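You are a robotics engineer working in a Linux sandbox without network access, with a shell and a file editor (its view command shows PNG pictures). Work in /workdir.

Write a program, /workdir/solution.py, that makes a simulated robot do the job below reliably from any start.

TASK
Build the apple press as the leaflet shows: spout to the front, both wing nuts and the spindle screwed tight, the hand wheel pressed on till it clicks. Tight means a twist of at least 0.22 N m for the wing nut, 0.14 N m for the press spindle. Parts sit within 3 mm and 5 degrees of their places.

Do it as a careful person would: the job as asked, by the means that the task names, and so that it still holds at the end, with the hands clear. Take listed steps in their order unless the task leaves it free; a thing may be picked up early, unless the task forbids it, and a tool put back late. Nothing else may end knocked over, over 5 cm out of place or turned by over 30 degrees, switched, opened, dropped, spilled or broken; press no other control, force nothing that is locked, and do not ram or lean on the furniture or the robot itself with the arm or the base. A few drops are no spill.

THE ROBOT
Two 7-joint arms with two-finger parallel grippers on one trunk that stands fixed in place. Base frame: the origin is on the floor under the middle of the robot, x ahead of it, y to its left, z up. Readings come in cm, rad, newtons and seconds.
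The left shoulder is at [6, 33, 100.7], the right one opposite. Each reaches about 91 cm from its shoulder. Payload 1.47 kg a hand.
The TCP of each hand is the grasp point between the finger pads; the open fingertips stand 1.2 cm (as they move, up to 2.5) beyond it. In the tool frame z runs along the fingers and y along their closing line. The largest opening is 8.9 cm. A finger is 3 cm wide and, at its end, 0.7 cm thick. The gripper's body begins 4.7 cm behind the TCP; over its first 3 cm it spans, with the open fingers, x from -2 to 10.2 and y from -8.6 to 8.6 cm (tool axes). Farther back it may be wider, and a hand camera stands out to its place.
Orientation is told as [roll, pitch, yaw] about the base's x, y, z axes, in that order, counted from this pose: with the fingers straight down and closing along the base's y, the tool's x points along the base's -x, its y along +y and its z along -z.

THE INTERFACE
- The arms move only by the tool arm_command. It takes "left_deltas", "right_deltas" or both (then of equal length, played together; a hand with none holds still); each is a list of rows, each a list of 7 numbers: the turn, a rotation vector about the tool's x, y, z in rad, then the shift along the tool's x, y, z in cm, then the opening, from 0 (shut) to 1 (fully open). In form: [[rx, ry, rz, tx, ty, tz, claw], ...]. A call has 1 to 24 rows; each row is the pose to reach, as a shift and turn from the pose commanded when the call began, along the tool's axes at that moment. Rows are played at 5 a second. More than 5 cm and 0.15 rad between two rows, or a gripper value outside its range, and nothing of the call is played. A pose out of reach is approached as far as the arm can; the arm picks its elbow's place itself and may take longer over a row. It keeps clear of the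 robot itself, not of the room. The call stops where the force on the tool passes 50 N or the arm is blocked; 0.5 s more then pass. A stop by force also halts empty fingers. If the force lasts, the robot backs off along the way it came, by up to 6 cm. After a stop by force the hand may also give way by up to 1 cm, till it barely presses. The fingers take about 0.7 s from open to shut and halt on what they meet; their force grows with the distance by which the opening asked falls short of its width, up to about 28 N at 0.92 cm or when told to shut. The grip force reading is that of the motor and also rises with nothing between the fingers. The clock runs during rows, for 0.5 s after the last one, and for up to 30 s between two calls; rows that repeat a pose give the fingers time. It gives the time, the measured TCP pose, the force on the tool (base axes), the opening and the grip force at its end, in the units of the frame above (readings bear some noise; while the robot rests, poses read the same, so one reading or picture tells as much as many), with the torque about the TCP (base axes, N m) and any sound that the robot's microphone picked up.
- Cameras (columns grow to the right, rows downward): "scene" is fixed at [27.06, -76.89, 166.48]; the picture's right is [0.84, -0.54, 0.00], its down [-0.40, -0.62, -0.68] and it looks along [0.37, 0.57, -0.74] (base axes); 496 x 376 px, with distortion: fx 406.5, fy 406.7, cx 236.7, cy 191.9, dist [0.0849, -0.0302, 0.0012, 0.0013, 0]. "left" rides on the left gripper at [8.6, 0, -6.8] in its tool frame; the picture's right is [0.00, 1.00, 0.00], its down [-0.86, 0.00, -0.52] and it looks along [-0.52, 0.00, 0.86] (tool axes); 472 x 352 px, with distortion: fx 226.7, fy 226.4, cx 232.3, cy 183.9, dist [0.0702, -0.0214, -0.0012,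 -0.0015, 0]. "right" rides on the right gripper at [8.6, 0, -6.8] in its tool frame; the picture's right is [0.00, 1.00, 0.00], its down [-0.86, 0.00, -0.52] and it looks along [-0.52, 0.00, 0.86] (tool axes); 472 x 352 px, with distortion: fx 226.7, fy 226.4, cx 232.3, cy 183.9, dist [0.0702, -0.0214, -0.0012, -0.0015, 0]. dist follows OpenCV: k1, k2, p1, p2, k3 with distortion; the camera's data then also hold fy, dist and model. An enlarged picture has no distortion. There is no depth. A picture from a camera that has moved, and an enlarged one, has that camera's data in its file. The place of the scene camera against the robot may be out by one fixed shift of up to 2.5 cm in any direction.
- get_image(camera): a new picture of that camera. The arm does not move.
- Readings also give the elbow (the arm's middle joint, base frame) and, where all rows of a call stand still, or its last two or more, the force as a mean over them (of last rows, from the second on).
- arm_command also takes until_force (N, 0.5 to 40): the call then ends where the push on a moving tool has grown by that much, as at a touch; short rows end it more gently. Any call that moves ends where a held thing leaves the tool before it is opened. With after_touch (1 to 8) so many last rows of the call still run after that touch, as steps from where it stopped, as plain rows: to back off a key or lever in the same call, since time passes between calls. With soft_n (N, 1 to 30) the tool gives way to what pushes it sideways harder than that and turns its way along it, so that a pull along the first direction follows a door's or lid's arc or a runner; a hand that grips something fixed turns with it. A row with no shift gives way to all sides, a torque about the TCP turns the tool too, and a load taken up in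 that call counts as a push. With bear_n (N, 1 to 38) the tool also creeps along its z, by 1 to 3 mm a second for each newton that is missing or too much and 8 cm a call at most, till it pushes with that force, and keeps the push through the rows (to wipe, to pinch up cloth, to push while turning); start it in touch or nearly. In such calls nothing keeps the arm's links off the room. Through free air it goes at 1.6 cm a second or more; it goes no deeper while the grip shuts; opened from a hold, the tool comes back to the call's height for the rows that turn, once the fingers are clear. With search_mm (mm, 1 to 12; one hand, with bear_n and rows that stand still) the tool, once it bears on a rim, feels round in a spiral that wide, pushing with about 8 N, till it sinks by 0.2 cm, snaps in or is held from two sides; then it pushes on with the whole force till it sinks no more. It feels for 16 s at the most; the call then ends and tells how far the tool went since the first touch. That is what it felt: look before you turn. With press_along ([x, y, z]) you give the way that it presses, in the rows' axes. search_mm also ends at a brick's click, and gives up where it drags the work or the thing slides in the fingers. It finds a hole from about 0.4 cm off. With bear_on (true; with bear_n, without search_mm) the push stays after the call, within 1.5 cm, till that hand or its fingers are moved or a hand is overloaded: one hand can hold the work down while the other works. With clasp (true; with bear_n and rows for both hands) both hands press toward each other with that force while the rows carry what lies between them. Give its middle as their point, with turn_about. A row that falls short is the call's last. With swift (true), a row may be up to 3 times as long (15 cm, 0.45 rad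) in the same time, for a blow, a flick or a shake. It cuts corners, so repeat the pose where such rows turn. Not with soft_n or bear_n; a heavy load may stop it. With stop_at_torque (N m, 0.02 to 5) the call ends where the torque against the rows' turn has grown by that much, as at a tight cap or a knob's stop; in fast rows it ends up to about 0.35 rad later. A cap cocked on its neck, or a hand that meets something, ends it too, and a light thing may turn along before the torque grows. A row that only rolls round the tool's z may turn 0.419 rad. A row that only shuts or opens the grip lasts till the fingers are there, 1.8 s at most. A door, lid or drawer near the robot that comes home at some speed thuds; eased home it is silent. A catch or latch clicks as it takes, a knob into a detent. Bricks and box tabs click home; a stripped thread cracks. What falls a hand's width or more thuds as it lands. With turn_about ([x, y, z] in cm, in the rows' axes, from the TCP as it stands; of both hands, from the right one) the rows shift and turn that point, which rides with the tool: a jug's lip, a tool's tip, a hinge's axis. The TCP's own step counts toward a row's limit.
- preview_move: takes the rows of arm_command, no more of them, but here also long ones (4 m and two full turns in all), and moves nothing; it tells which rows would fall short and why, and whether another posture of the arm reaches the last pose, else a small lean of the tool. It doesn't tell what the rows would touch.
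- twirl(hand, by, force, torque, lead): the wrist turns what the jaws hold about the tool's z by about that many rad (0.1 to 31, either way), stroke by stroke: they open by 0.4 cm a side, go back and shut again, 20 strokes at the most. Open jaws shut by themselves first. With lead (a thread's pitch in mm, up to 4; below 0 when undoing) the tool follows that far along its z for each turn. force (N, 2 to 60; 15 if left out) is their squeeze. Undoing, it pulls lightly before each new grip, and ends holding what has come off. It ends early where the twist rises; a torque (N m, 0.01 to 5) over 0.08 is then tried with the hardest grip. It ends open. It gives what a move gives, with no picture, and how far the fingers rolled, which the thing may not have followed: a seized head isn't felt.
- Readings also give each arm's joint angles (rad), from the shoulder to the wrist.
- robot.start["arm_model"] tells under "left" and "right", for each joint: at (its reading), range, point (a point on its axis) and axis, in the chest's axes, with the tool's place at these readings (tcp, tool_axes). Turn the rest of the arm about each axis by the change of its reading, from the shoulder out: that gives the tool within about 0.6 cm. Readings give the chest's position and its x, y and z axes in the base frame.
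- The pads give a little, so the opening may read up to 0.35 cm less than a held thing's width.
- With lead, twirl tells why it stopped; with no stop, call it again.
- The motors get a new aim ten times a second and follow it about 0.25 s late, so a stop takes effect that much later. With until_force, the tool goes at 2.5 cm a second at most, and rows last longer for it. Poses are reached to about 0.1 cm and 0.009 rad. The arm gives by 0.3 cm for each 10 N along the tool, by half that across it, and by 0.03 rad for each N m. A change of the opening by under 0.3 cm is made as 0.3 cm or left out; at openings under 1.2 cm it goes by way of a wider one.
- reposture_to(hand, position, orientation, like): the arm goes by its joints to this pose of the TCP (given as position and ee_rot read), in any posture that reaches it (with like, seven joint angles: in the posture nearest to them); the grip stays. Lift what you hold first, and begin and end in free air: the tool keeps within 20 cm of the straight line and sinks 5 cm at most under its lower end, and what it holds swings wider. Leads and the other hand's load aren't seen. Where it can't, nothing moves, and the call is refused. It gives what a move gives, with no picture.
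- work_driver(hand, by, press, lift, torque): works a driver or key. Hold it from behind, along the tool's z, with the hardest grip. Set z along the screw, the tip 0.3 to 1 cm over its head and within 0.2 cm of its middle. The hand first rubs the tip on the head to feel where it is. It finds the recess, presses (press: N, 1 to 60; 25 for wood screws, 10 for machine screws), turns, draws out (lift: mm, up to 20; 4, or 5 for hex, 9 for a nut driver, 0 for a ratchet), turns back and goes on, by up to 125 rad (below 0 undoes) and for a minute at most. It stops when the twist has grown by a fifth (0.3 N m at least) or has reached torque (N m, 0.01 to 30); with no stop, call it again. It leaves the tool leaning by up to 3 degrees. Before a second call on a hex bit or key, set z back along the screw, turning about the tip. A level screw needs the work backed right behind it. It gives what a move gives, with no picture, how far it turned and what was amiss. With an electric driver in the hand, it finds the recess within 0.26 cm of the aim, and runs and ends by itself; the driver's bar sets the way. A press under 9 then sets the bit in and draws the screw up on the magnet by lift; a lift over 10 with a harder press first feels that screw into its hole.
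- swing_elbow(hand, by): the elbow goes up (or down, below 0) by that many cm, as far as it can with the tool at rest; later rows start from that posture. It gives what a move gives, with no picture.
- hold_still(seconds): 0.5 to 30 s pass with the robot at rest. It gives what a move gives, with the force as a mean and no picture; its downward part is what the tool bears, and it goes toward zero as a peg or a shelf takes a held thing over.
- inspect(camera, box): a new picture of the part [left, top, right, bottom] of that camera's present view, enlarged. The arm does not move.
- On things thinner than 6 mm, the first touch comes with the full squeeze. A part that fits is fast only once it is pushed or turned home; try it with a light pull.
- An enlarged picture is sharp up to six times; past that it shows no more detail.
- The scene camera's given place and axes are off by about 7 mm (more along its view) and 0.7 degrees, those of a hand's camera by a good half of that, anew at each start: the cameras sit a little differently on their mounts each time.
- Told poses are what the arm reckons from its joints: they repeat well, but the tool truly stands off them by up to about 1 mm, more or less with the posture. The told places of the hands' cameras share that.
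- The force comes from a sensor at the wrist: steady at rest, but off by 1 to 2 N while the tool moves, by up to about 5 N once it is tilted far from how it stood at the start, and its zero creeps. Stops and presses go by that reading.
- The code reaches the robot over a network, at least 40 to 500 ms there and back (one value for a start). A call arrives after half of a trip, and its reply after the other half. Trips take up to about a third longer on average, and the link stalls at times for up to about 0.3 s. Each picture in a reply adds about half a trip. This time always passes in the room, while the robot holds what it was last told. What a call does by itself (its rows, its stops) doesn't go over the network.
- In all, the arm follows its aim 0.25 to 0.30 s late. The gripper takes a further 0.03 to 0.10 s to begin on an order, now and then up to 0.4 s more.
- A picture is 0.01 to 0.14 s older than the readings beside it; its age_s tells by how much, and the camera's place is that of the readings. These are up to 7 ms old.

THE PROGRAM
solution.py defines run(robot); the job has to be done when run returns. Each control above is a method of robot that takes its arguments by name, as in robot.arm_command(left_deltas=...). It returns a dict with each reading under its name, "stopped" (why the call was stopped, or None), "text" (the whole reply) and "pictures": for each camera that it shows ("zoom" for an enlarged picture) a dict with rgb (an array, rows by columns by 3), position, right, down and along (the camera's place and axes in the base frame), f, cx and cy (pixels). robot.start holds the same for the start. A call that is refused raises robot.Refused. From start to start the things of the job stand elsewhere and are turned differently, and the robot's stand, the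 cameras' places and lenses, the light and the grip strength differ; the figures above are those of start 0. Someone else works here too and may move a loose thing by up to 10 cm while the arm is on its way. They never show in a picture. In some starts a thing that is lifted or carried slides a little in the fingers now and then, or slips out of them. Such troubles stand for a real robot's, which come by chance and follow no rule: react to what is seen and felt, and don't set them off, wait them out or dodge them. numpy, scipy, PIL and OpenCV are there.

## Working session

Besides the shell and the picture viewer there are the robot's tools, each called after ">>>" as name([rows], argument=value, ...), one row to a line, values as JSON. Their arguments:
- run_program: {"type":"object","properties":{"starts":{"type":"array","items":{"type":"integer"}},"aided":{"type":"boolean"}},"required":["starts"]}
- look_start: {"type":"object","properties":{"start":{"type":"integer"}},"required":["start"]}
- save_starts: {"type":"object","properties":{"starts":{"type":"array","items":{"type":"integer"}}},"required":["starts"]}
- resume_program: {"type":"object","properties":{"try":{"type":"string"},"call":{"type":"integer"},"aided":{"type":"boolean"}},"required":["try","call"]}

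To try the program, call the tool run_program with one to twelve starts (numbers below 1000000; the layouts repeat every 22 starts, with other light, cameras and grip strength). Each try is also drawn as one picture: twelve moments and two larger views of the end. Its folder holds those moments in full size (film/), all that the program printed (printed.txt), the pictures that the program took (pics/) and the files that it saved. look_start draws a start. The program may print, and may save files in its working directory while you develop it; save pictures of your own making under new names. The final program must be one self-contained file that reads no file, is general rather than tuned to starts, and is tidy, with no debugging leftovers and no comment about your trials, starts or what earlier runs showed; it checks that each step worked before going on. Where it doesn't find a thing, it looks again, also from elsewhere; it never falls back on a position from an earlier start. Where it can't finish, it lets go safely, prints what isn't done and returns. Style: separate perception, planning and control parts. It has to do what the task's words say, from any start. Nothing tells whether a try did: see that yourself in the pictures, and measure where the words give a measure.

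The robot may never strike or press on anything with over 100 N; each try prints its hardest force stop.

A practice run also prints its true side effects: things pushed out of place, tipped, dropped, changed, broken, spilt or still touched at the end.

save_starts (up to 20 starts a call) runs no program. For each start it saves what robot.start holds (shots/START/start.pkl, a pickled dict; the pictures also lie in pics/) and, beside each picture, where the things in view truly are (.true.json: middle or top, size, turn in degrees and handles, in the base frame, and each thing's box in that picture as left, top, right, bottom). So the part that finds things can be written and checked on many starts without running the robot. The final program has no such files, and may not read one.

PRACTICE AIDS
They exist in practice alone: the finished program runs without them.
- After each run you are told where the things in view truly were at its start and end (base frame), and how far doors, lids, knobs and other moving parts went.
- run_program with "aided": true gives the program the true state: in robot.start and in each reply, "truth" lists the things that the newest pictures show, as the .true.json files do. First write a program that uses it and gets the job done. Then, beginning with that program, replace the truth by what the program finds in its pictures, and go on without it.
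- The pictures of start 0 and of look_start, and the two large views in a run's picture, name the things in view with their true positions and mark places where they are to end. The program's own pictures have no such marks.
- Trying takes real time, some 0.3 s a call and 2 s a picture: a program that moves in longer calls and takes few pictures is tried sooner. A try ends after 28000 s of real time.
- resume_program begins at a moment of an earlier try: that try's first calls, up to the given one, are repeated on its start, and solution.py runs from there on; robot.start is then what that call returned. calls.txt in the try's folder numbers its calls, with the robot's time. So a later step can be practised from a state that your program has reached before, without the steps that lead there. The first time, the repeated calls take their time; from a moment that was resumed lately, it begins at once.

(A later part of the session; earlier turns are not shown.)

```bash
cd /workdir && cat src/a_geometry.py src/b_parts.py
```

```text
"""Builds the apple press with two arms.

The file has five parts: geometry, the catalogue of parts, perception, planning and control.
Lengths are in cm, angles in rad, and poses are 4 x 4 matrices in the robot's base frame.
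"""
import collections
import contextlib
import functools
import itertools
from dataclasses import dataclass, field, replace

import cv2
import numpy as np
from scipy.spatial.transform import Rotation

# ======================================================================================
# Geometry
# ======================================================================================

PI = np.pi
DEG = PI / 180
EYE = np.eye(4)
UP = np.array([0.0, 0.0, 1.0])


def unit(v):
    v = np.asarray(v, float)
    return v / np.maximum(np.linalg.norm(v, axis=-1, keepdims=True), 1e-12)


def wrap(angle, period=2 * PI):
    return (angle + period / 2) % period - period / 2


def shift(x=0.0, y=0.0, z=0.0):
    pose = np.eye(4)
    pose[:3, 3] = x, y, z
    return pose


def turn(x=0.0, y=0.0, z=0.0):
    """The pose that turns by the rotation vector (x, y, z)."""
    pose = np.eye(4)
    pose[:3, :3] = cv2.Rodrigues(np.array([x, y, z], float))[0]
    return pose


def inv(pose):
    return np.linalg.inv(pose)


def apply(pose, points):
    return np.asarray(points, float) @ pose[:3, :3].T + pose[:3, 3]


def rotvec(pose):
    return Rotation.from_matrix(pose[:3, :3]).as_rotvec()


def yaw_of(pose):
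    return np.arctan2(pose[1, 0], pose[0, 0])


def tilt_of(pose):
    return np.arccos(np.clip(pose[2, 2], -1, 1))


def about(point, rotation):
    return shift(*point) @ rotation @ shift(*-np.asarray(point))


def gap(a, b):
    """Distance and angle between two poses."""
    step = inv(a) @ b
    return np.linalg.norm(step[:3, 3]), np.linalg.norm(rotvec(step))


def blend(a, b, share):
    step = inv(a) @ b
    return a @ shift(*share * step[:3, 3]) @ turn(*share * rotvec(step))


def spread(a, b, spacing):
    """Evenly spaced points between a and b, without the ends."""
    a, b = np.asarray(a, float), np.asarray(b, float)
    count = max(1, int(round(np.linalg.norm(b - a) / spacing)))
    return a + (b - a) * ((np.arange(count) + 0.5) / count)[:, None]


def thinned(rows, limit):
    return rows[np.linspace(0, len(rows) - 1, min(limit, len(rows))).astype(int)]


def rectangle(half_x, half_y, corner=0.0, facets=1):
    """Outline of a rectangle, anticlockwise, with its corners cut or rounded."""
    points = []
    for k, (sx, sy) in enumerate(((1, 1), (-1, 1), (-1, -1), (1, -1))):
        for a in np.linspace(0, PI / 2, facets + 1 if corner else 1) + k * PI / 2:
            points.append((sx * (half_x - corner) + corner * np.cos(a), sy * (half_y - corner) + corner * np.sin(a)))
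    return np.array(points)


def polygon(radius, sides):
    a = np.arange(sides) * 2 * PI / sides
    return radius * np.column_stack([np.cos(a), np.sin(a)])


def edge_rows(points, tangent, normal_a, normal_b, crease):
    """Edge samples as rows of: point, tangent, the two faces' normals, and 1 if it shows as a crease."""
    columns = [np.broadcast_to(c, points.shape) for c in (points, tangent, normal_a, normal_b)]
    return np.hstack(columns + [np.full((len(points), 1), float(crease))])


def moved_rows(pose, rows):
    """Rows that begin with a point and go on with directions, taken into another frame."""
    out = rows.copy()
    for k in range(0, rows.shape[1] - 2, 3):
        out[:, k:k + 3] = rows[:, k:k + 3] @ pose[:3, :3].T
    out[:, :3] += pose[:3, 3]
    return out


def line_mark(outline, z, spacing, at=EYE):
    """Edge samples of a closed outline that is drawn on, or sunk into, an upward face."""
    corners = np.column_stack([outline, np.full(len(outline), z)])
    rows = [edge_rows(spread(a, b, spacing), unit(b - a), UP, UP, True)
            for a, b in zip(corners, np.roll(corners, -1, axis=0))]
    return moved_rows(at, np.vstack(rows))


def round_mark(radius, z, spacing, at=EYE):
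    around = np.pad(polygon(1.0, max(20, int(2 * PI * radius / spacing))), ((0, 0), (0, 1)))
    return moved_rows(at, edge_rows(around * radius + UP * z, np.cross(UP, around), UP, UP, True))


class Solid:
    """A ring, a disc or a convex outline, drawn out along z from `low` to `high`."""

    def __init__(self, colour, low, high, radius=None, bore=0.0, outline=None, bevel=(0.0, 0.0), at=EYE):
        self.colour, self.low, self.high, self.bore, self.bevel = colour, low, high, bore, bevel
        self.at, self.back, self.round = at, inv(at), outline is None
        self.outline = polygon(radius, 72) if self.round else np.asarray(outline, float)
        sides = unit(np.roll(self.outline, -1, axis=0) - self.outline)
        self.normals = np.column_stack([sides[:, 1], -sides[:, 0]])
        self.offsets = (self.normals * self.outline).sum(1)
        self.radius = np.linalg.norm(self.outline, axis=1).max()
        self.middle = apply(at, (0, 0, (low + high) / 2))
        self.extent = np.hypot(self.radius, (high - low) / 2)
        self.corners = apply(at, [(*p, z) for p in thinned(self.outline, 24) for z in (low, high)])

    def distance(self, points):
        """Signed distance of points that are given in the part's frame."""
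        p = apply(self.back, points)
        if self.round:
            r = np.hypot(p[:, 0], p[:, 1])
            side = np.maximum(r - self.radius, self.bore - r) if self.bore else r - self.radius
        else:
            side = (p[:, :2] @ self.normals.T - self.offsets).max(1)
        end = np.maximum(self.low - p[:, 2], p[:, 2] - self.high)
        return np.where((side > 0) & (end > 0), np.hypot(side, end), np.maximum(side, end))

    def hides(self, points, eye, shrink):
        """Which of the lines from the points to the eye pass through the solid."""
        p = apply(self.back, points)
        d = apply(self.back, eye) - p
        dz = np.where(np.abs(d[:, 2]) < 1e-9, 1e-9, d[:, 2])
        ta, tb = (self.low + shrink - p[:, 2]) / dz, (self.high - shrink - p[:, 2]) / dz
        enter, leave = np.maximum(np.minimum(ta, tb), 0), np.minimum(np.maximum(ta, tb), 1)
        p, d = p[:, :2], d[:, :2]
        if self.round:
            nearest = np.clip(-(p * d).sum(1) / ((d * d).sum(1) + 1e-12), enter, np.maximum(enter, leave))
            r = [np.linalg.norm(p + t[:, None] * d, axis=1) for t in (nearest, enter, leave)]
            through = r[0] < self.radius - shrink
            if self.bore:
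                through &= np.maximum(r[1], r[2]) > self.bore + shrink
            return through & (enter < leave)
        rate = d @ self.normals.T
        rate[np.abs(rate) < 1e-9] = 1e-9
        t = (self.offsets - shrink - p @ self.normals.T) / rate
        enter = np.maximum(enter, np.where(rate < 0, t, -np.inf).max(1))
        return enter < np.minimum(leave, np.where(rate > 0, t, np.inf).min(1))

    def _walls(self):
        """The outline and, for a ring, the bore: (corners, outward normals of the sides, bevels)."""
        yield self.outline, self.normals, self.bevel
        if self.bore:
            yield self.outline * self.bore / self.radius, -self.normals, (0.0, 0.0)

    def edges(self, spacing):
        rows = []
        for corners, normals, (foot, top) in self._walls():
            corners, normals = (np.pad(a, ((0, 0), (0, 1))) for a in (corners, normals))
            skip = max(1, min(3, int(spacing / np.linalg.norm(corners[1] - corners[0])))) if self.round else 1
            for k, (a, b, n) in enumerate(zip(corners, np.roll(corners, -1, axis=0), normals)):
                upright = spread(a + UP * (self.low + foot), a + UP * (self.high - top), spacing)
                rows.append(edge_rows(upright, UP, n, normals[k - 1], n @ normals[k - 1] < 0.5))
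                if k % skip:
                    continue
                along, tangent = spread(a, b, spacing), unit(b - a)
                for z, out, bevel in ((self.low, -UP, foot), (self.high, UP, top)):
                    if bevel:
                        slope = unit(n + out)
                        rows.append(edge_rows(along + UP * z - out * bevel, tangent, n, slope, False))
                        rows.append(edge_rows(along + UP * z - n * bevel, tangent, slope, out, False))
                    else:
                        rows.append(edge_rows(along + UP * z, tangent, n, out, True))
        return moved_rows(self.at, np.vstack(rows))

    def skin(self, spacing):
        """Rows of (point, normal) that cover the surface."""
        rows = []
        levels = np.linspace(self.low, self.high, 2 + int((self.high - self.low) / spacing))
        for corners, normals, _ in self._walls():
            skip = max(1, min(9, int(spacing / np.linalg.norm(corners[1] - corners[0])))) if self.round else 1
            for a, b, n in list(zip(corners, np.roll(corners, -1, axis=0), normals))[::skip]:
                for p in np.linspace(a, b, 1 + int(np.linalg.norm(b - a) / spacing), endpoint=False):
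                    rows += [(*p, z, *n, 0) for z in levels]
        (x0, y0), (x1, y1) = self.outline.min(0), self.outline.max(0)
        grid = np.array([(x, y, self.low) for x in spread([x0], [x1], spacing)[:, 0]
                         for y in spread([y0], [y1], spacing)[:, 0]])
        grid = grid[self.distance(apply(self.at, grid)) < 1e-6]
        rows += [(x, y, z, 0, 0, up) for x, y, _ in grid for z, up in ((self.low, -1), (self.high, 1))]
        return moved_rows(self.at, np.array(rows))


def block(colour, x, y, z, at=EYE):
    """A box between the given pairs of bounds."""
    outline = rectangle(abs(x[1] - x[0]) / 2, abs(y[1] - y[0]) / 2)
    return Solid(colour, min(z), max(z), outline=outline, at=at @ shift(np.mean(x), np.mean(y)))


class Shape:
    """A rigid thing made of solids, with the edges that a camera can see on it."""

    def __init__(self, solids, spacing, marks=(), drawn=None):
        self.solids, self.spacing = solids, spacing
        drawn = solids if drawn is None else drawn
        self.edges = np.vstack([np.zeros((0, 13))] + [s.edges(spacing) for s in drawn] + list(marks))
        skins = [s.skin(min(2 * spacing, max(0.5, s.extent / 3))) for s in solids]
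        colours = np.concatenate([[s.colour] * len(k) for s, k in zip(solids, skins)])
        skin = np.vstack(skins)
        outside = self.distance(skin[:, :3]) > -0.05
        self.skin, self.colours = skin[outside], colours[outside]
        self.points = self.skin[:, :3]
        self.middle = (self.points.min(0) + self.points.max(0)) / 2
        self.half = self.points.max(0) - self.middle + 0.1
        self.extent = np.linalg.norm(self.points - self.middle, axis=1).max()

    def distance(self, points):
        return np.min([s.distance(points) for s in self.solids], axis=0)

    def hides(self, points, eye, shrink=0.02):
        hidden = np.zeros(len(points), bool)
        for solid in self.solids:
            hidden |= solid.hides(points, eye, max(solid.bevel) * 0.6 + shrink)
        return hidden


# ======================================================================================
# Catalogue: the parts of the press and the hand
# ======================================================================================

POST_X, POST_TOP, ROD_TOP, BASE_TOP = 10.76, 9.5, 17.9, 1.29
PAN_FLOOR, DISC_FACE, DISC_TOP, SLOT_RADIUS, SLOT_FLOOR = 0.4, 1.8, 3.2, 4.9, 0.6
STAVE_LENGTH, SPACER_LENGTH, BEAM_TOP, BUSH_TOP = 7.5, 4.0, 2.4, 3.2
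THREAD_LENGTH, COLLAR_TOP, PIN_TOP, HOLDER_FLOOR = 5.4, 7.0, 8.22, 0.5
HOOP_RECESS, HUB_TOP = 1.4, 2.6
BEAM_LEVEL, NUT_SLIDE, SPINDLE_SLIDE, SNAP_DEPTH = POST_TOP + SPACER_LENGTH, 1.25, 4.4, 0.12
FLIP = turn(x=PI)


@dataclass
class Site:
    """A place where the jaws can close on a part: across the y of `at`, coming along its -z or askew of it.

    The fingertips reach one of the `depths` beyond it; askew, the pads may stand off sideways by `offsets`.
    With `sink`, they are lowered that much more, so as to sweep the table as they shut.
    """
    at: np.ndarray
    width: float
    depths: tuple
    cost: float = 0.0
    askew: float = 90 * DEG
    offsets: tuple = (0, 0.5, 0.95)
    sink: float = 0.0


@dataclass
class Kind:
    """A kind of thing.

    `stances` are the ways it can rest on the table, each with the range of yaws that change its outline much;
    `spins` are turns about its own axis that show only in details, and `twins` are turns that leave it the same.
    `tipped` lists leaning poses from which it falls upright when it is let go.
    """
    name: str
    shape: Shape
    colour: str
    stances: list
    twins: list = field(default_factory=lambda: [EYE])
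    sites: list = field(default_factory=list)
    count: int = 1
    spins: list = field(default_factory=list)
    tipped: list = field(default_factory=list)

    @property
    def steady(self):
        """The stances in which it may be set down for a while, each with the range of yaws that differ."""
        return {"pan": [(EYE, 2 * PI)], "hoop": [(EYE, PI)], "disc": [(EYE, PI / 4)], "plate": self.stances[:1],
                "spacer": self.stances[:1], "stave": self.stances[:1], "nut": self.stances[:1]}.get(self.name, self.stances)


def turns(count, flips=False):
    return [turn(z=2 * PI * k / count) @ flip for k in range(count) for flip in ([EYE, flips] if flips is not False else [EYE])]


def spins(period, step=3):
    return [turn(z=a * DEG) for a in np.arange(0, period, step)]


def on_side(height, lean=0.0):
    return shift(z=height) @ turn(x=PI / 2 - lean)


def base_kind():
    solids = [Solid("green", 0, BASE_TOP, outline=rectangle(13, 9.5, 1.95, 5), bevel=(0, 0.15))]
    for side in (-1, 1):
        post = shift(side * POST_X)
        solids += [Solid("green", BASE_TOP, 1.9, 1.19, bevel=(0, 0.3), at=post),
                   Solid("steel", BASE_TOP, POST_TOP, 0.9, at=post), Solid("steel", POST_TOP, ROD_TOP, 0.37, at=post)]
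        solids += [Solid("green", BASE_TOP, 2.47, 0.46, bevel=(0, 0.3), at=shift(side * x, y))
                   for x, y in ((1.52, -8.55), (7.1, 4.97))]
    label = line_mark(rectangle(3.0, 1.13), BASE_TOP, 0.2, shift(8.54, -7.84))
    sites = [Site(shift(side * POST_X, 0, POST_TOP - 1.2) @ spin, 1.8, (1.4,), 0.0, 45 * DEG, (0,))
             for side in (-1, 1) for spin in turns(24)[:12]]
    return Kind("base", Shape(solids, 0.4, [label]), "green", [(EYE, PI)], sites=sites, spins=turns(2))


def pan_kind():
    solids = [Solid("white", 0, 2.19, 8.0, 7.69), Solid("blue", 2.19, 2.4, 8.0, 7.69),
              Solid("white", PAN_FLOOR, 1.1, 0.8, bevel=(0, 0.2)),
              Solid("white", 7.9, 11.2, 0.6, at=shift(z=0.84) @ turn(x=PI / 2))]
    shape = Shape(solids + [Solid("white", 0, PAN_FLOOR, 7.9)], 0.4, drawn=solids)
    sites = [Site(spin @ shift(0, 7.77, 1.5), 0.47, (0.85, 0.6, 0.35), askew=40 * DEG) for spin in turns(24)]
    sites += [Site(shift(0, -10.8, 0.84) @ turn(z=PI / 2), 1.2, (0.5,), 30.0, 40 * DEG, (0,))]
    return Kind("pan", shape, "blue", [(EYE, 0)], sites=sites, spins=spins(360))


def slot(k):
    return turn(z=k * PI / 4) @ shift(0, SLOT_RADIUS, SLOT_FLOOR)


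def disc_kind():
    solids = [Solid("wood", 0, DISC_FACE, 6.3, bevel=(0, 0.08)), Solid("wood", DISC_FACE, DISC_TOP, 1.58, bevel=(0, 0.1))]
    slots = [line_mark(rectangle(1.62, 0.42), DISC_FACE - SLOT_FLOOR, 0.25, slot(k)) for k in range(8)]
    sites = [Site(shift(z=2.55) @ turn(z=k * PI / 12), 3.16, (0.6, 0.35), askew=45 * DEG) for k in range(3)]
    return Kind("disc", Shape(solids, 0.3, slots), "wood", [(EYE, 0)], turns(8), sites, spins=spins(45))


def stave_kind():
    twins = turns(2, about((0, 0, STAVE_LENGTH / 2), FLIP))
    end = edge_rows(spread((1.57, -0.3, 0.03), (1.57, 0.3, 0.03), 0.15), (0, 1, 0), (1, 0, 0), -UP, True)
    shape = Shape([Solid("wood", 0, STAVE_LENGTH, outline=rectangle(1.6, 0.4, 0.1), bevel=(0.1, 0.1))], 0.2,
                  [moved_rows(twin, end) for twin in twins])
    sites = [Site(shift(z=6.3), 0.8, (1.0, 0.5)),
             Site(shift(z=6.4) @ turn(z=PI / 2), 3.2, (0.9, 0.4, 0.1), 0.8, offsets=(0, 0.5, -0.8, -1.2))]
    stances = [(on_side(0.4), PI), (on_side(1.6) @ turn(z=PI / 2), PI), (EYE, PI)]
    return Kind("stave", shape, "wood", stances, twins, sites, 8)


def hoop_kind():
    wall, flange = Solid("red", 0, 1.62, 6.02, 5.8), Solid("red", HOOP_RECESS, 1.62, 6.0, 4.7)
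    lugs = [Solid("red", 0.2, 1.4, outline=rectangle(0.8, 1.05, 0.1), bevel=(0.08, 0.08), at=spin @ shift(0, 6.75)) for spin in turns(2)]
    opening = flange.edges(0.3)
    opening = opening[(np.hypot(opening[:, 0], opening[:, 1]) < 5) & (opening[:, 12] > 0)]
    shape = Shape([wall, flange] + lugs, 0.3, [opening], [Solid("red", 0, 1.62, 6.02)] + lugs)
    sites = [Site(shift(0, y, 1.0) @ turn(z=PI / 2), 1.6, (0.8, 0.5, 0.25), 0.5, 50 * DEG) for y in (7.1, 7.7)]
    sites += [Site(turn(z=a * DEG) @ shift(0, 5.34, 1.0), 1.45, (0.8, 0.4), 3.0, 50 * DEG) for a in range(30, 151, 15)]
    return Kind("hoop", shape, "red", [(EYE, 0)], turns(2), sites, spins=spins(180))


def plate_kind():
    solids = [Solid("wood", 0, 1.18, 4.35, bevel=(0.1, 0.1)), Solid("wood", 1.18, 6.1, 1.59, bevel=(0, 0.2)),
              Solid("steel", 6.1, 6.2, 1.04)]
    return Kind("plate", Shape(solids, 0.25), "wood", [(EYE, 0), (on_side(3.92, 29.5 * DEG) @ shift(z=-0.3), 2 * PI)],
                turns(24), [Site(shift(z=4.8), 3.18, (1.3, 0.7))])


def spacer_kind():
    ends = [round_mark(0.54, 0, 0.15, at) for at in (shift(z=SPACER_LENGTH), FLIP)]
    shape = Shape([Solid("brass", 0, SPACER_LENGTH, 1.09)], 0.15, ends)
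    return Kind("spacer", shape, "brass", [(EYE, 0), (on_side(1.09), PI)],
                turns(24, about((0, 0, SPACER_LENGTH / 2), FLIP)),
                [Site(shift(z=3.0), 2.18, (1.0, 0.5), offsets=(0, 0.5, -0.7))], 2)


def beam_kind():
    solids = [block("green", (-12.6, 12.6), (-1.7, 1.7), (0, BEAM_TOP)), Solid("brass", BEAM_TOP, BUSH_TOP, 1.4)]
    marks = [round_mark(0.65, BUSH_TOP, 0.2)]
    marks += [round_mark(r, BEAM_TOP, 0.2, shift(side * POST_X)) for side in (-1, 1) for r in (0.7, 0.41)]
    return Kind("beam", Shape(solids, 0.35, marks), "green", [(EYE, PI)], turns(2),
                [Site(shift(z=1.5), 3.4, (1.2, 0.7), askew=40 * DEG)])


def nut_kind():
    wing = [(0.8, 0.27), (1.95, 0.77), (2.25, 1.87), (1.72, 2.24), (0.8, 1.37)]
    solids = [Solid("steel", 0, 1.32, 0.9, 0.52)]
    solids += [Solid("steel", -0.17, 0.17, outline=wing, at=spin @ turn(x=PI / 2)) for spin in turns(2)]
    rolls = [turn(z=-17.5 * DEG), turn(z=17.5 * DEG)]
    sites = [Site(shift(z=1.87) @ turn(z=PI / 2), 4.5, (1.2, 0.7, 0.5, 0.35), offsets=(0, 0.5, -0.5, -0.7, -0.9))]
    sites += [Site(roll @ shift(z=2.2) @ turn(z=PI / 2) @ turn(y=side * PI / 2), 4.4, (0.74,), 2.0, 0, sink=0.4)
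              for roll in rolls for side in (-1, 1)]
    sites += [Site(shift(z=1.32), 1.8, (0.85,), 30.0, 0)]
    stances = [(EYE, PI)] + [(on_side(0.9) @ roll, 2 * PI) for roll in [EYE] + rolls]
    return Kind("nut", Shape(solids, 0.1), "steel", stances, turns(2), sites, 2, tipped=[about((0, 0.9, 0), turn(x=-32 * DEG))])


def spindle_kind():
    solids = [Solid("steel", 0, THREAD_LENGTH, 0.56, bevel=(0.2, 0)),
              Solid("steel", THREAD_LENGTH, COLLAR_TOP, outline=polygon(1.4, 12), at=turn(z=PI / 12)),
              Solid("steel", COLLAR_TOP, PIN_TOP, 0.49, bevel=(0, 0.12))]
    around = np.pad(polygon(1.0, 16), ((0, 0), (0, 1)))
    ridges = [edge_rows(0.6 * around + UP * z, np.cross(UP, around), around, around, True) for z in np.arange(0.2, 5.1, 0.3)]
    sites = [Site(shift(z=COLLAR_TOP - 0.8), 2.7, (0.9, 0.5), offsets=(0, 0.5, -0.5, -0.9)),
             Site(shift(z=COLLAR_TOP + 0.75), 0.98, (0.5,), 1.5, offsets=(0, 1.2)),
             Site(shift(z=THREAD_LENGTH - 1.7), 1.16, (0.5,), 2.0, offsets=(0, -0.9))]
    stances = [(on_side(0.55, 8.5 * DEG), 2 * PI)]
    return Kind("spindle", Shape(solids, 0.15, ridges), "steel", stances, turns(12), sites, spins=spins(30, 5))


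def wheel_kind():
    solids = [Solid("red", 0, 1.0, 4.57, 3.77, bevel=(0.23, 0.23)), Solid("red", 0, HUB_TOP, 1.3, bevel=(0, 0.23))]
    solids += [Solid("red", 1.2, 3.9, 0.3, at=spin @ shift(z=0.55) @ turn(y=PI / 2)) for spin in turns(5)]
    sites = [Site(shift(z=1.8) @ turn(z=k * 14.4 * DEG), 2.6, (0.7, 0.4), askew=45 * DEG) for k in range(5)]
    return Kind("wheel", Shape(solids, 0.25), "red", [(EYE, 0)], turns(5), sites, spins=spins(72, 4))


def rack_slots(rack):
    return [rack @ shift(4.6 * (i - 1.5), y, 0.6) for i in range(4) for y in (-3.2, 3.2)]


KINDS = {kind.name: kind for kind in (
    base_kind(), beam_kind(), pan_kind(), disc_kind(), hoop_kind(), wheel_kind(), plate_kind(),
    Kind("rack", Shape([block("brown", (-9.5, 9.5), (-5, 5), (0, 1.8))], 0.4), "brown", [(EYE, PI)], turns(2)),
    stave_kind(),
    Kind("holder", Shape([Solid("brown", 0, 2.8, 2.2)], 0.2, [round_mark(0.65, 2.8, 0.2)]), "brown", [(EYE, 0)]),
    spacer_kind(), spindle_kind(), nut_kind())}

FULL_OPENING = 8.88
CAMERA_MOUNT = shift(8.63, 0, -6.8) @ turn(y=-31.25 * DEG) @ turn(z=PI / 2)


def fingertip(opening):
    """How far the fingertips stand beyond the TCP; the linkage carries them forward as it shuts."""
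    return np.sqrt(5.5 ** 2 - (opening / 2 - 0.893) ** 2) - 2.97


@functools.lru_cache(None)
def finger_outline(opening):
    """The two fingers as the hand's camera sees them, in the tool frame."""
    tip, solids = fingertip(opening) - 0.04, []
    for side in turns(2):
        at = side @ shift(0, opening / 2, tip) @ turn(x=-PI / 2)
        solids += [Solid("black", 0, 0.23, outline=rectangle(1.51, 1.876, 0.284, 3) + (0, 1.95), bevel=(0.05, 0), at=at),
                   Solid("black", 0.23, 0.705, outline=rectangle(1.584, 1.95, 0.334, 3) + (0, 1.95), at=at),
                   Solid("black", 0.705, 1.36, outline=rectangle(0.857, 2, 0.686, 4) + (0, 2.8), at=at)]
    shape = Shape(solids, 0.12)
    shape.edges = shape.edges[shape.edges[:, 2] > tip - 2.9]
    shape.edges[:, 12] = 0
    return shape


@functools.lru_cache(None)
def finger_screen(opening):
    """Blocks that cover all that the fingers hide in the hand's picture, in the tool frame."""
    tip, y, solids = fingertip(opening), opening / 2, []
    for side in turns(2):
        solids += [block("black", (-1.65, 1.65), (y - 0.03, y + 0.8), (tip - 4.0, tip + 0.05), side),
                   block("black", (-0.95, 0.95), (y, y + 1.45), (tip - 4.0, tip - 0.7), side),
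                   block("black", (-1.6, 1.6), (y - 0.1, y + 2.0), (tip - 6.0, tip - 3.8), side),
                   block("black", (-1.6, 1.6), (0.5 * y - 0.3, y + 5.0), (tip - 9.0, tip - 4.8), side)]
    return Shape(solids, 3.0, drawn=[])


@functools.lru_cache(None)
def hand_balls(opening):
    """Balls (x, y, z, radius) that cover the hand, in the tool frame; those on the pads have no radius."""
    tip, y = fingertip(opening), opening / 2
    pad = [(x, tip - d) for x in np.linspace(-1.55, 1.55, 6) for d in np.arange(0, 4, 0.62)]
    pad = [(0.92 * x, z - 0.1) if abs(x) > 1.5 and z == tip else (x, z) for x, z in pad]
    half = [(x, y + out, z, 0) for x, z in pad for out in (0, 0.7)]
    half += [(x, y + 1.36, tip - d, 0) for x in (-0.7, 0, 0.7) for d in np.arange(1.0, 4.2, 0.6)]
    knuckle, elbow = np.array([y + 1.1, tip - 4.7]), np.array([0.8 * y + 4.3, tip - 6.7 - 0.25 * y])
    links = np.vstack([np.linspace(knuckle, elbow, 7), np.linspace(elbow, (4.5, -8.5), 4)])
    half += [(x, *p, 0.75) for p in links for x in (-0.4, 0.4)]
    half += [(x, *p, 0.7) for p in np.linspace(knuckle, (1.8, -5.2), 5) for x in (-0.8, 0.8)]
    half += [(x * (1.2 + 0.16 * d), side * (4.1 - 0.06 * d), -5.7 - d, 1.0) for d in np.arange(0, 10, 1.5)
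             for x, side in ((-1, 0.15), (-1, 0.5), (-1, 0.9), (0, 1), (1, 0.9), (1, 0.5), (1, 0.15), (0, 0.3))]
    half += [(x, side, -5.1, 0.5) for x in (-1.6, 0, 1.6) for side in (0.4, 1.3, 2.2, 3.1)]
    half = np.array(half)
    rest = [(9.2, 0, -8.1, 2.0), (-4.4, 0, -11.9, 2.6), (0, 0, -17, 4.4), (0, 0, -21, 4.4), (0, 0, -24.5, 4.6)]
    rest += [(*p, 1.0) for p in np.linspace((8, 0, -9), (3, 0, -12.2), 5)]
    return np.vstack([half, half * (1, -1, 1, 1), rest])
```

```bash
cd /workdir && cat src/c_fitting.py src/d_finding.py
```

```text
# ======================================================================================
# Perception: fitting shapes to pictures
# ======================================================================================

TABLE_GREY = 150.0


def ramp(value, zero, one):
    return np.clip((value - zero) / (one - zero), 0, 1)


class View:
    """An undistorted picture, the true pose of its camera and the things that ride in front of it."""

    def __init__(self, picture, pose, riders=(), balance=1.0, distance=48.0):
        self.rgb = np.asarray(picture["rgb"], np.float32) * np.float32(balance)
        self.f, self.centre = picture["f"], np.array([picture["cx"], picture["cy"]])
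        self.size = np.array(self.rgb.shape[1::-1])
        self.riders, self.scale = list(riders), distance / self.f
        self.place(pose)
        self._smooth, self._flow, self._tints = {}, {}, {}

    def place(self, pose):
        self.pose, self.back, self.eye = pose, inv(pose), pose[:3, 3]

    def project(self, points):
        p = apply(self.back, points)
        return self.centre + self.f * p[..., :2] / np.maximum(p[..., 2:], 1e-3)

    def covers(self, points, border=4):
        pixels = self.project(points)
        return (pixels > border).all(-1) & (pixels < self.size - 1 - border).all(-1)

    def pixel_size(self, point):
        return max(apply(self.back, point)[2], 1.0) / self.f

    def on_level(self, pixels, z):
        """Where the pixels' lines of sight meet the height z."""
        rays = np.concatenate([(pixels - self.centre) / self.f, np.ones_like(pixels[..., :1])], -1)
        rays = rays @ self.pose[:3, :3].T
        return self.eye + rays * (z - self.eye[2]) / np.minimum(rays[..., 2:], -1e-3)

    def smooth(self, blur):
        blur = max(0.8, round(2 * blur) / 2)
        if blur not in self._smooth:
            self._smooth[blur] = cv2.GaussianBlur(self.rgb, (0, 0), blur)
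        return self._smooth[blur]

    def blurred(self, image, length, least=0.7):
        return cv2.GaussianBlur(image, (0, 0), max(least, length / self.scale))

    def grown(self, image, length):
        """The picture with its bright parts grown, or shrunk, by a length in cm."""
        width = 1 + 2 * int(min(abs(length) / self.scale + 0.5, 20))
        return (cv2.dilate if length > 0 else cv2.erode)(image, np.ones((width, width), np.uint8))

    def flow(self, blur):
        """Per pixel, the doubled direction of the colour gradient: length 1 at an edge, 0 on a plain face."""
        blur = max(1.0, round(2 * blur) / 2)
        if blur not in self._flow:
            image = self.smooth(max(0.8, 0.5 * blur))
            dx, dy = (cv2.Sobel(image, cv2.CV_32F, *order, scale=0.125) for order in ((1, 0), (0, 1)))
            xx, yy, xy = (dx * dx).sum(2), (dy * dy).sum(2), (dx * dy).sum(2)
            faint = (4.0 / max(1.0, 0.5 * blur)) ** 2
            flow = np.dstack([xx - yy, 2 * xy]) / (xx + yy + faint)[..., None]
            self._flow[blur] = cv2.GaussianBlur(flow, (0, 0), 0.5 * blur)
        return self._flow[blur]

    def tint(self, colour):
        """Per pixel, from 0 to 1, how much it looks like a material."""
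        if not self._tints:
            logs = np.log(self.smooth(1.0) / TABLE_GREY + 0.03)
            red, yellow, light = logs[..., 0] - logs[..., 1], logs[..., 1] - logs[..., 2], logs.mean(2)
            grey = ramp(np.hypot(red, yellow), 0.2, 0.1)
            plain = np.log(self.rgb.mean(2) + 12)
            busy = self.blurred(np.abs(self.blurred(plain, 0.05) - self.blurred(plain, 0.14, 1.4)), 0.12)
            self._tints = {
                "table": grey * ramp(light, -0.9, -0.6),
                "blue": ramp(yellow, -0.06, -0.16),
                "steel": grey * ramp(busy - np.percentile(busy, 35), 0.005, 0.022),
                "green": ramp(red, -0.08, -0.2),
                "red": ramp(red, 0.25, 0.45) * ramp(red - 2 * yellow, 0, 0.25),
                "brown": ramp(red, 0.12, 0.25) * ramp(light, -0.1, -0.35) * ramp(yellow - red, 0.2, 0.0),
                "wood": ramp(yellow, 0.08, 0.17) * ramp(yellow, 0.75, 0.55) * ramp(red, -0.05, 0.03) * ramp(light, -0.8, -0.5),
                "brass": ramp(yellow, 0.2, 0.4) * ramp(yellow - red, 0.1, 0.25)}
        return self._tints[colour]

    def in_sight(self, shape, pose, local, others):
        """Which of a shape's own points lie in the picture and are hidden by nothing."""
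        points = apply(pose, local)
        seen = self.covers(points)
        seen[seen] = ~shape.hides(local[seen], apply(inv(pose), self.eye))
        middle = apply(pose, shape.middle) - self.eye
        for other, at in itertools.chain(self.riders, others):
            to_other = apply(at, other.middle) - self.eye
            along = np.clip(to_other @ middle / (middle @ middle), 0, 1)
            if seen.any() and np.linalg.norm(to_other - along * middle) < other.extent + along * shape.extent:
                back = inv(at)
                seen[seen] = ~other.hides(apply(back, points[seen]), apply(back, self.eye))
        return seen

    def contour(self, shape, pose, others=(), limit=2000):
        """The visible outline and creases of a shape: points and tangents in the base frame."""
        rows = shape.edges
        sight = apply(inv(pose), self.eye) - rows[:, :3]
        a, b = (sight * rows[:, 6:9]).sum(1) > 0, (sight * rows[:, 9:12]).sum(1) > 0
        rows = thinned(rows[(a ^ b) | (a & (rows[:, 12] > 0))], limit)
        rows = moved_rows(pose, rows[self.in_sight(shape, pose, rows[:, :3], others), :6])
        return rows[:, :3], rows[:, 3:]

    def faces(self, kind, pose, others=(), limit=200):
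        """Points on the visible faces of a part that have its main colour."""
        shape = kind.shape
        facing = (unit(apply(inv(pose), self.eye) - shape.points) * shape.skin[:, 3:]).sum(1) > 0.25
        local = thinned(shape.points[facing & (shape.colours == kind.colour)], limit)
        return apply(pose, local[self.in_sight(shape, pose, local, others)])

    def silhouettes(self, bodies):
        """1 where the picture shows one of the bodies, else 0."""
        mask = np.zeros(self.size[::-1], np.uint8)
        for shape, pose in bodies:
            for solid in shape.solids:
                corners = apply(pose, solid.corners)
                if apply(self.back, corners)[:, 2].min() > 2:
                    pixels = np.clip(self.project(corners), -4000, 4000).round().astype(np.int32)
                    cv2.fillConvexPoly(mask, cv2.convexHull(pixels), 1)
        return mask

    def surround(self, shape, pose, distance, limit=48):
        """Points that lie a distance outside a shape's outline in the picture."""
        lines, _ = cv2.findContours(self.grown(self.silhouettes([(shape, pose)]), distance), cv2.RETR_EXTERNAL,
                                    cv2.CHAIN_APPROX_NONE)
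        pixels = thinned(np.vstack([np.zeros((0, 2))] + [line[:, 0] for line in lines]), limit)
        depth = apply(self.back @ pose, shape.middle)[2]
        return apply(self.pose, depth * np.column_stack([(pixels - self.centre) / self.f, np.ones(len(pixels))]))

    def across(self, points, tangents):
        """Pixels of contour points and the unit normals of the contour there."""
        pixels = self.project(points)
        along = unit(self.project(points + 0.01 * tangents) - pixels)
        return pixels, along[:, ::-1] * (-1, 1)

    def nearest_edges(self, pixels, normals, reach):
        """Offset along each normal to the best edge within `reach` pixels, and that edge's strength (0 to 1)."""
        step = max(0.6, reach / 8)
        offsets = step * np.arange(-10, 11)
        image, along = self.smooth(0.6 * step), normals[:, ::-1] * (1, -1)
        line = pixels[:, None] + offsets[:, None] * normals[:, None]
        strips = [sample(image, line + side * max(1.5, step) * along[:, None]) for side in (-1, 0, 1)]
        profile = sum(strips) / 3
        slope = np.linalg.norm(profile[:, 2:] - profile[:, :-2], axis=2)
        askew = np.linalg.norm(strips[2] - strips[0], axis=2)[:, 2:-2] * step / max(1.5, step)
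        left, mid, right = slope[:, :-2], slope[:, 1:-1], slope[:, 2:]
        strength = mid / (mid + 8.0 + 2 * askew) * ((mid >= left) & (mid > right))
        best = np.argmax(strength * np.sqrt(np.sqrt(mid)) * np.exp(-(offsets[2:-2] / reach) ** 2), axis=1)
        pick = np.arange(len(pixels)), best
        fine = 0.5 * (left[pick] - right[pick]) / np.minimum(left[pick] - 2 * mid[pick] + right[pick], -1e-6)
        return offsets[2:-2][best] + step * np.clip(fine, -0.5, 0.5), strength[pick]

    def measure(self, shape, pose, reach, others, centre):
        """Per contour point: its miss (cm), its weight, and the miss's change with a small shift and turn."""
        points, tangents = self.contour(shape, pose, others)
        if len(points) < 3:
            return np.zeros(0), np.zeros(0), np.zeros((0, 6))
        pixels, normals = self.across(points, tangents)
        pixel = self.pixel_size(points.mean(0))
        offset, strength = self.nearest_edges(pixels, normals, max(2.0, reach / pixel))
        p = apply(self.back, points)
        plane = np.column_stack([normals, -(normals * p[:, :2]).sum(1) / p[:, 2]]) @ self.pose[:3, :3].T
        return offset * p[:, 2] / self.f, strength, np.hstack([plane, np.cross(points - centre, plane)])


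def sample(image, pixels):
    """The picture's values at pixels that are given in an array of any shape."""
    flat = np.asarray(pixels, np.float32).reshape(-1, 2)
    sheet = np.pad(flat, ((0, 256 - len(flat) % 256), (0, 0))).reshape(-1, 256, 2)
    values = cv2.remap(image, sheet, None, cv2.INTER_LINEAR, borderMode=cv2.BORDER_REPLICATE)
    return values.reshape((-1,) + image.shape[2:])[:len(flat)].reshape(pixels.shape[:-1] + image.shape[2:])


@dataclass
class Fit:
    pose: np.ndarray
    support: float
    count: int

    @property
    def evidence(self):
        return (self.support - 0.3) * self.count


def freedom(shifts, turns, axes=EYE):
    """How far a pose may be off: spreads of shift (cm) and turn (rad) along the axes of a frame."""
    spreads = np.zeros((6, 6))
    spreads[:3, :3], spreads[3:, 3:] = axes[:3, :3] * shifts, axes[:3, :3] * turns
    return spreads


ON_LEVEL = freedom((1, 1, 0), (0, 0, 0.3))
NEAR_LEVEL = freedom((1, 1, 0.05), (0, 0, 0.01))
AS_LEFT = freedom((1, 1, 0), (0, 0, 0.03))
NEAR_UPRIGHT = freedom((1, 1, 1), (0.02, 0.02, 0.3))
ON_AXIS = freedom((0.04, 0.04, 0.5), (0, 0, 0.3))


def reaches(first, last=0.06):
    return np.geomspace(max(first, last), last, 4 + int(2.5 * np.log2(max(first, last) / last)))


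def weigh(miss, strength, reach, pixel):
    scale = max(0.5 * reach, 0.7 * pixel)
    return strength ** 2 / (1 + (miss / scale) ** 2) ** 2 / (4 * scale) ** 2


def fit(views, shape, pose, spreads=ON_LEVEL, reach=0.4, others=(), centre=None):
    """Moves a pose, as far as `spreads` allows, till the shape's contour lies on the pictures' edges."""
    anchor = shape.middle if centre is None else centre
    total = np.zeros(6)
    for window in reaches(reach):
        middle = apply(pose, anchor)
        normal, pull = np.eye(6), -total
        for view in views:
            miss, strength, change = view.measure(shape, pose, window, others, middle)
            weight, change = weigh(miss, strength, window, view.pixel_size(middle)), change @ spreads
            normal += change.T @ (change * weight[:, None])
            pull += change.T @ (weight * miss)
        step = np.linalg.solve(normal, pull)
        total += step
        move = spreads @ step
        pose = shift(*move[:3]) @ about(middle, turn(*move[3:])) @ pose
    return Fit(pose, *support(views, shape, pose, others))


def support(views, shape, pose, others=(), fixed=(0, 0, 0)):
    """The share of the visible contour that lies on an edge, and the number of its points.

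    Points that tell only of the direction `fixed` do not count.
    """
    hits, count, middle = 0.0, 0.0, apply(pose, shape.middle)
    for view in views:
        miss, strength, change = view.measure(shape, pose, 0.08, others, middle)
        tolerance, weights = max(0.06, view.pixel_size(middle)), 1 - (unit(change[:, :3]) @ fixed) ** 2
        hits += (weights * np.clip(2.5 * strength - 0.5, 0, 1) * np.exp(-(miss / tolerance) ** 4)).sum()
        count += weights.sum()
    return hits / max(count, 8), count


def sweep(view, shape, pose, offsets, step, others=(), limit=150):
    """Per shift of a pose and per contour point, from -1 to 1, how well it follows an edge of the picture."""
    points, tangents = view.contour(shape, pose, others, limit)
    if len(points) < 8:
        return np.zeros((len(offsets), 1))
    _, normals = view.across(points, tangents)
    doubled = np.column_stack([normals[:, 0] ** 2 - normals[:, 1] ** 2, 2 * normals[:, 0] * normals[:, 1]])
    flow = view.flow(min(8.0, 0.8 * step / view.pixel_size(points.mean(0))))
    pixels = view.project(points + offsets[:, None])
    return (sample(flow, pixels) * doubled).sum(2) * ((pixels > 0) & (pixels < view.size)).all(2)


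def lattice(step, *halves):
    axes = [step * np.arange(-int(half / step), int(half / step) + 1) for half in halves]
    return np.stack(np.meshgrid(*axes, indexing="ij"), -1).reshape(-1, len(halves))


def finger_views(shots):
    """Pictures of a hand's own fingers, given as (picture, opening), as (view, tool pose, shape)."""
    return [(View(picture, CAMERA_MOUNT), EYE, finger_outline(round(opening, 2))) for picture, opening in shots]


def rough_mount(fingers):
    offsets = lattice(0.1, 1.3, 1.3, 1.3)
    scores = sum(sweep(view, shape, EYE, offsets, 0.1, limit=90).mean(1) for view, _, shape in fingers)
    return shift(*-offsets[np.argmax(scores)]) @ CAMERA_MOUNT


def adjust_mount(mount, fingers, sights=(), pose=EYE):
    """Refines the camera's pose on the hand, and with it the pose of a thing that was seen from several sides.

    `fingers` and `sights` are (view, tool pose, shape); the fingers' shape stands still in the tool frame.
    """
    spreads = np.zeros((12, 12))
    spreads[:6, :6], spreads[6:, 6:] = freedom((2, 2, 2), (0.05, 0.05, 0.05)), freedom((3, 3, 3), (0.003, 0.003, 1))
    total = np.zeros(12)
    for window in np.geomspace(0.15, 0.03, 14):
        normal, pull = np.eye(12), -total
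        for k, (view, tool, shape) in enumerate(list(fingers) + list(sights)):
            own = k < len(fingers)
            at, reach = (EYE, window) if own else (pose, 3 * window)
            view.place(tool @ mount)
            miss, strength, change = view.measure(shape, at, reach, (), at[:3, 3])
            about_tool = change[:, 3:] + np.cross(at[:3, 3] - tool[:3, 3], change[:, :3])
            change = np.hstack([-change[:, :3] @ tool[:3, :3], -about_tool @ tool[:3, :3], change * (not own)]) @ spreads
            weight = weigh(miss, strength, reach, view.pixel_size(at[:3, 3]))
            normal += change.T @ (change * weight[:, None])
            pull += change.T @ (weight * miss)
        step = np.linalg.solve(normal, pull)
        total += step
        move = spreads @ step
        mount = shift(*move[:3]) @ turn(*move[3:6]) @ mount
        pose = shift(*move[6:9]) @ about(pose[:3, 3], turn(*move[9:])) @ pose
    return mount, pose, min(support([view], shape, EYE)[0] for view, _, shape in fingers)


# ======================================================================================
# Perception: finding the table and the things on it
# ======================================================================================

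LEAST_MERIT, FAINT_MERIT = 0.48, 0.38


@dataclass(eq=False)
class Thing:
    """A part, a rack or a holder; it moves along with its `host`."""
    kind: Kind
    pose: np.ndarray
    placed: bool = False
    host: "Thing" = None

    @property
    def body(self):
        return self.kind.shape, self.pose

    @property
    def middle(self):
        return apply(self.pose, self.kind.shape.middle)


def bodies(things, but=()):
    return [thing.body for thing in things if thing not in but]


def nearest_twin(kind, pose, other):
    """Of the poses that look the same as a pose, the one that is turned the least against another."""
    return min((pose @ twin for twin in kind.twins), key=lambda twin: gap(twin, other)[1])


def white_balance(pictures):
    """Gains that turn the commonest near-grey colour of the pictures, the table's, into TABLE_GREY."""
    pixels = np.vstack([cv2.blur(np.asarray(p["rgb"], np.float32), (4, 4))[::4, ::4].reshape(-1, 3) for p in pictures])
    logs = np.log(pixels[pixels.min(1) > 50])
    hue, centre = logs - logs.mean(1, keepdims=True), np.zeros(3)
    for window in (0.25, 0.15, 0.08, 0.05, 0.05):
        near = np.linalg.norm(hue - centre, axis=1) < window
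        centre = np.median(hue[near], axis=0)
    return TABLE_GREY / np.exp(centre + np.median(logs[near].mean(1)))


def table_outline(views, level):
    """The convex outline of the grey table top, as far as the views show it."""
    step, corner = 0.5, np.array([25.0, -110.0])
    cells = corner + step * np.stack(np.mgrid[:170, :400], -1)
    points = np.dstack([cells, np.full(cells.shape[:2], level)])
    grey = np.max([sample(v.tint("table"), v.project(points)) * v.covers(points) for v in views], axis=0)
    mask = cv2.morphologyEx((grey > 0.7).astype(np.uint8), cv2.MORPH_OPEN, np.ones((5, 5), np.uint8))
    _, labels, stats, _ = cv2.connectedComponentsWithStats(mask, connectivity=4)
    top = cells[labels == 1 + np.argmax(stats[1:, cv2.CC_STAT_AREA])].astype(np.float32)
    return cv2.approxPolyDP(cv2.convexHull(top), 0.5, True)[:, 0].astype(float)


class Evidence:
    """What one view says for or against a kind of part, leaving aside the things that are known."""

    def __init__(self, view, kind, others):
        self.view, self.kind, self.others = view, kind, others
        self.known = view.grown(view.silhouettes(list(others) + view.riders), 0.4)
        self.tint = view.tint(kind.colour)
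        self.fresh, self._bounds = self.tint * (1 - self.known), {}

    def bounds(self, step):
        if step not in self._bounds:
            self._bounds[step] = self.view.grown(self.fresh, step / 2), self.view.grown(self.fresh, -step / 2)
        return self._bounds[step]

    def scores(self, pose, offsets, step):
        """For shifts of a pose that are `step` apart, how well the colour and the edges agree."""
        view, (most, least) = self.view, self.bounds(step)
        faces, around = view.faces(self.kind, pose, limit=48), view.surround(self.kind.shape, pose, 0.35)
        if min(len(faces), len(around)) < 3:
            return np.zeros(len(offsets))
        colour = (sample(most, view.project(faces + offsets[:, None])).mean(1)
                  - sample(least, view.project(around + offsets[:, None])).mean(1))
        scores, near = 0.5 * colour, colour >= 0.6 * colour.max()
        if colour.max() > 0.15:
            scores[near] += sweep(view, self.kind.shape, pose, offsets[near], step).mean(1)
        return scores

    def guesses(self, stance, period, cells, step):
        """Likely poses of a part that rests in a stance at one of the cells, as (score, pose)."""
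        view, shape, found = self.view, self.kind.shape, []
        middle = apply(stance, shape.middle)
        stance = shift(-middle[0], -middle[1]) @ stance
        footprint = apply(stance, shape.points)[:, :2]
        radius = np.linalg.norm(footprint, axis=1).max()
        coloured = np.unique(np.floor(footprint[shape.colours == self.kind.colour] / 0.8), axis=0)
        cells = cells[view.covers(cells + UP * middle[2], 10)]
        window = 1 + 2 * int(radius / view.scale)
        share = sample(cv2.blur(self.bounds(step)[0], (window, window)), view.project(cells + UP * middle[2]))
        cells = cells[share > max(len(coloured) * 0.2 / (2 * radius) ** 2, 0.35 * share.max(initial=0))]
        tiles = np.floor(cells[:, :2] / max(12.0, 2 * radius)) @ (1, 1000)
        for tile in np.unique(tiles):
            spots = cells[tiles == tile]
            centre, best = spots.mean(0), []
            for yaw in np.linspace(0, period, 1 + int(period * radius / (1.5 * step)), endpoint=False):
                pose = shift(*centre) @ turn(z=yaw) @ stance
                scores = self.scores(pose, spots - centre, step)
                best += [(scores[k], shift(*spots[k] - centre) @ pose) for k in np.argsort(-scores)[:40:2]]
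            found += distinct(best, shape, 0.4 * radius, 6)
        return found

    def sharpen(self, pose, period, step):
        """The best pose on a finer grid round a guess."""
        middle, offsets = apply(pose, self.kind.shape.middle), lattice(step / 3, step, step, 0)
        yaws = np.arange(-3, 4) * 0.4 * step / self.kind.shape.extent if period else [0]
        poses = [about(middle, turn(z=yaw)) @ pose for yaw in yaws]
        scores = np.array([self.scores(p, offsets, step / 3) for p in poses])
        k, j = np.unravel_index(np.argmax(scores), scores.shape)
        return shift(*offsets[j]) @ poses[k]

    def colour(self, pose):
        """How much of the part's colour lies inside its outline, less how much lies just outside."""
        view = self.view
        faces, around = view.faces(self.kind, pose, self.others), view.surround(self.kind.shape, pose, 0.4)
        inside = sample(view.grown(self.tint, 0.1), view.project(faces)).sum() / max(len(faces), 5)
        return inside - sample(self.fresh, view.project(around)).sum() / max(len(around), 5)


def merit(views, kind, found, others=()):
    """From 0 to 1, how well a fitted part agrees with the pictures in outline and colour."""
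    colour = max((Evidence(view, kind, others).colour(found.pose) for view in views), default=0.0)
    return np.sqrt(found.support * max(colour, 0.0))


def distinct(scored, shape, distance, most=12):
    """The best of (score, pose, ...) entries, without those that lie where a better one does."""
    kept = []
    for entry in sorted(scored, key=lambda e: -e[0]):
        middle = apply(entry[1], shape.middle)
        if all(np.linalg.norm(middle - apply(k[1], shape.middle)) > distance for k in kept):
            kept.append(entry)
        if len(kept) == most:
            break
    return kept


def settle(views, kind, pose, reach, others):
    """Fits a part where it rests, trying all its turns about its own axis."""
    found = fit(views, kind.shape, pose, ON_LEVEL, reach, others)
    if kind.spins:
        scores = [sum((sweep(view, kind.shape, found.pose @ spin, np.zeros((1, 3)), 0.4, others, 2000) - 0.1).sum()
                      for view in views[:2]) for spin in kind.spins]
        found = fit(views, kind.shape, found.pose @ kind.spins[np.argmax(scores)], ON_LEVEL, min(reach, 0.25), others)
    return found


def showing(views, point):
    """The views that show a point, the sharpest first."""
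    return sorted((v for v in views if v.covers(point, 12)), key=lambda v: v.pixel_size(point))


def overlaps(shape, pose, others, depth=0.45):
    points = apply(pose, thinned(shape.points, 150))
    return any(np.linalg.norm(apply(at, other.middle) - apply(pose, shape.middle)) < other.extent + shape.extent
               and other.distance(apply(inv(at), points)).min() < -depth for other, at in others)


def search(views, kind, area, level, others, count=1, least=LEAST_MERIT):
    """Up to `count` parts of a kind that rest on the table within an area, as (merit, pose), the best first."""
    shape, step = kind.shape, float(np.clip(kind.shape.extent / 15, 0.16, 0.9))
    (x0, y0), (x1, y1) = area.outline.min(0) - 2, area.outline.max(0) + 2
    cells = np.stack(np.meshgrid(np.arange(x0, x1, step), np.arange(y0, y1, step), level), -1).reshape(-1, 3)
    cells = cells[area.distance(cells) < 2]
    sources, found, kept = [Evidence(view, kind, others) for view in views], [], []
    for stance, period in kind.stances:
        scored = [(*guess, source) for source in sources for guess in source.guesses(stance, period, cells, step)]
        scored = [g for g in distinct(scored, shape, 0.3 * shape.extent) if not overlaps(shape, g[1], others, 1.0)]
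        for score, pose, source in scored[:3 * count + 1]:
            if score > max(0.25, 0.6 * scored[0][0]):
                seen = showing(views, apply(pose, shape.middle))[:3]
                fitted = settle(seen, kind, source.sharpen(pose, period, step), step / 2.5, others)
                found.append((merit(seen, kind, fitted, others), fitted.pose))
        kept = []
        for value, pose in distinct(found, shape, 0.5 * shape.extent):
            if value > least and not overlaps(shape, pose, others + [(shape, p) for _, p in kept]):
                kept.append((value, pose))
        if kind.colour != "steel" and sum(value > 0.7 for value, _ in kept) >= count:
            break
    return kept[:count]


def sockets(kind, things):
    """Where racks and holders keep parts of this kind, as (host, pose)."""
    if kind.name == "stave":
        return [(thing, pose) for thing in things if thing.kind.name == "rack" for pose in rack_slots(thing.pose)]
    if kind.name == "spindle":
        return [(thing, thing.pose @ shift(z=HOLDER_FLOOR)) for thing in things if thing.kind.name == "holder"]
    return []


def search_sockets(views, kind, things):
    """The parts of a kind that stand in their rack or holder, the surest first."""
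    others, fellows, found = bodies(things), bodies(t for t in things if t.kind is kind), []
    free = [(host, pose) for host, pose in sockets(kind, things) if not overlaps(kind.shape, pose, fellows, 0.2)]
    for host, pose in free:
        seen = showing(views, apply(pose, kind.shape.middle))[:3]
        around = others + [(kind.shape, p) for _, p in free if p is not pose]
        fitted = settle(seen, kind, pose, 0.3, around)
        if gap(fitted.pose, pose)[0] < 0.8:
            found.append((merit(seen, kind, fitted, around), Thing(kind, fitted.pose, host=host)))
    return [thing for value, thing in sorted(found, key=lambda entry: -entry[0]) if value > LEAST_MERIT]


def find_parts(views, kind, area, level, things, count, least=LEAST_MERIT):
    """Up to `count` parts of a kind that are not among the known things, in their sockets or on the table."""
    found = search_sockets(views, kind, things)[:count]
    if len(found) < count:
        lying = search(views, kind, area, level, bodies(things + found), count - len(found), least)
        found += [Thing(kind, pose) for _, pose in lying]
    return found


def patch(point, radius):
    """The part of the table round a point."""
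    return Solid("table", 0, 200, outline=polygon(radius, 8) + point[:2])


def track(views, shape, pose, spreads, reach, others):
    """Fits a part that may be off by `reach`: first by trying shifts and turns, then by its edges.

    A part that stands on a thread may have turned by any angle.
    """
    step, twists = max(0.08, reach / 8), lattice(0.25, float(spreads[5, 5] > 0.1))
    offsets, most = lattice(step, reach, reach, 0), reach / max(shape.extent, 4)
    if spreads is ON_AXIS:
        offsets, twists, most = lattice(step, step, step, reach / 2), lattice(0.05, 1), PI / 2
    poses = [about(apply(pose, shape.middle), turn(z=twist * most)) @ pose for twist in twists[:, 0]]
    scores = np.array([sum(sweep(view, shape, p, offsets, step, others).mean(1) for view in views) for p in poses])
    scores -= 0.05 * len(views) * np.hypot(twists, np.linalg.norm(offsets, axis=1) / reach)
    k, j = np.unravel_index(np.argmax(scores), scores.shape)
    return max((fit(views, shape, start, spreads, 0.2, others) for start in (pose, shift(*offsets[j]) @ poses[k])),
               key=lambda found: found.support)


def fit_held(view, shape, pose, tool, others):
    """Fits a part that lies between the pads, where it can only slide along them and swing about their closing line.

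    Of a part that is seen edge-on, so few edges tell of that, that only a slide straight down is reckoned with.
    """
    def telling(at):
        return support([view], shape, at, others, tool[:3, 1])

    centre = apply(inv(pose), tool[:3, 3] + tool[:3, 2])
    firm = fit([view], shape, pose, freedom((0.1, 0.03, 0.015), (0.006, 0.01, 0.03), tool), 0.2, others, centre)
    share, count = telling(firm.pose)
    if count < 35:
        sunk = max(shifted(firm.pose, -np.arange(0.4, 1.9, 0.05)[:, None] * UP), key=telling)
        return Fit(sunk, *support([view], shape, sunk, others)) if telling(sunk)[0] > max(0.55, share + 0.3) else firm
    offsets = lattice(0.12, 1.0, 0, 1.5) @ tool[:3, :3].T
    swung = [about(apply(pose, centre), turn(*angle * tool[:3, 1])) @ pose for angle in np.arange(-8, 9) * 2.5 * DEG]
    scores = np.array([sweep(view, shape, p, offsets, 0.12, others, 100).mean(1) for p in swung])
    k, j = np.unravel_index(np.argmax(scores), scores.shape)
    free = freedom((0.5, 0.04, 0.5), (0.01, 0.1, 0.05), tool)
    slid = max((fit([view], shape, start, free, 0.2, others, centre) for start in (firm.pose, shift(*offsets[j]) @ swung[k])),
               key=lambda found: found.support)
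    return slid if slid.support > firm.support + 0.08 else firm
```

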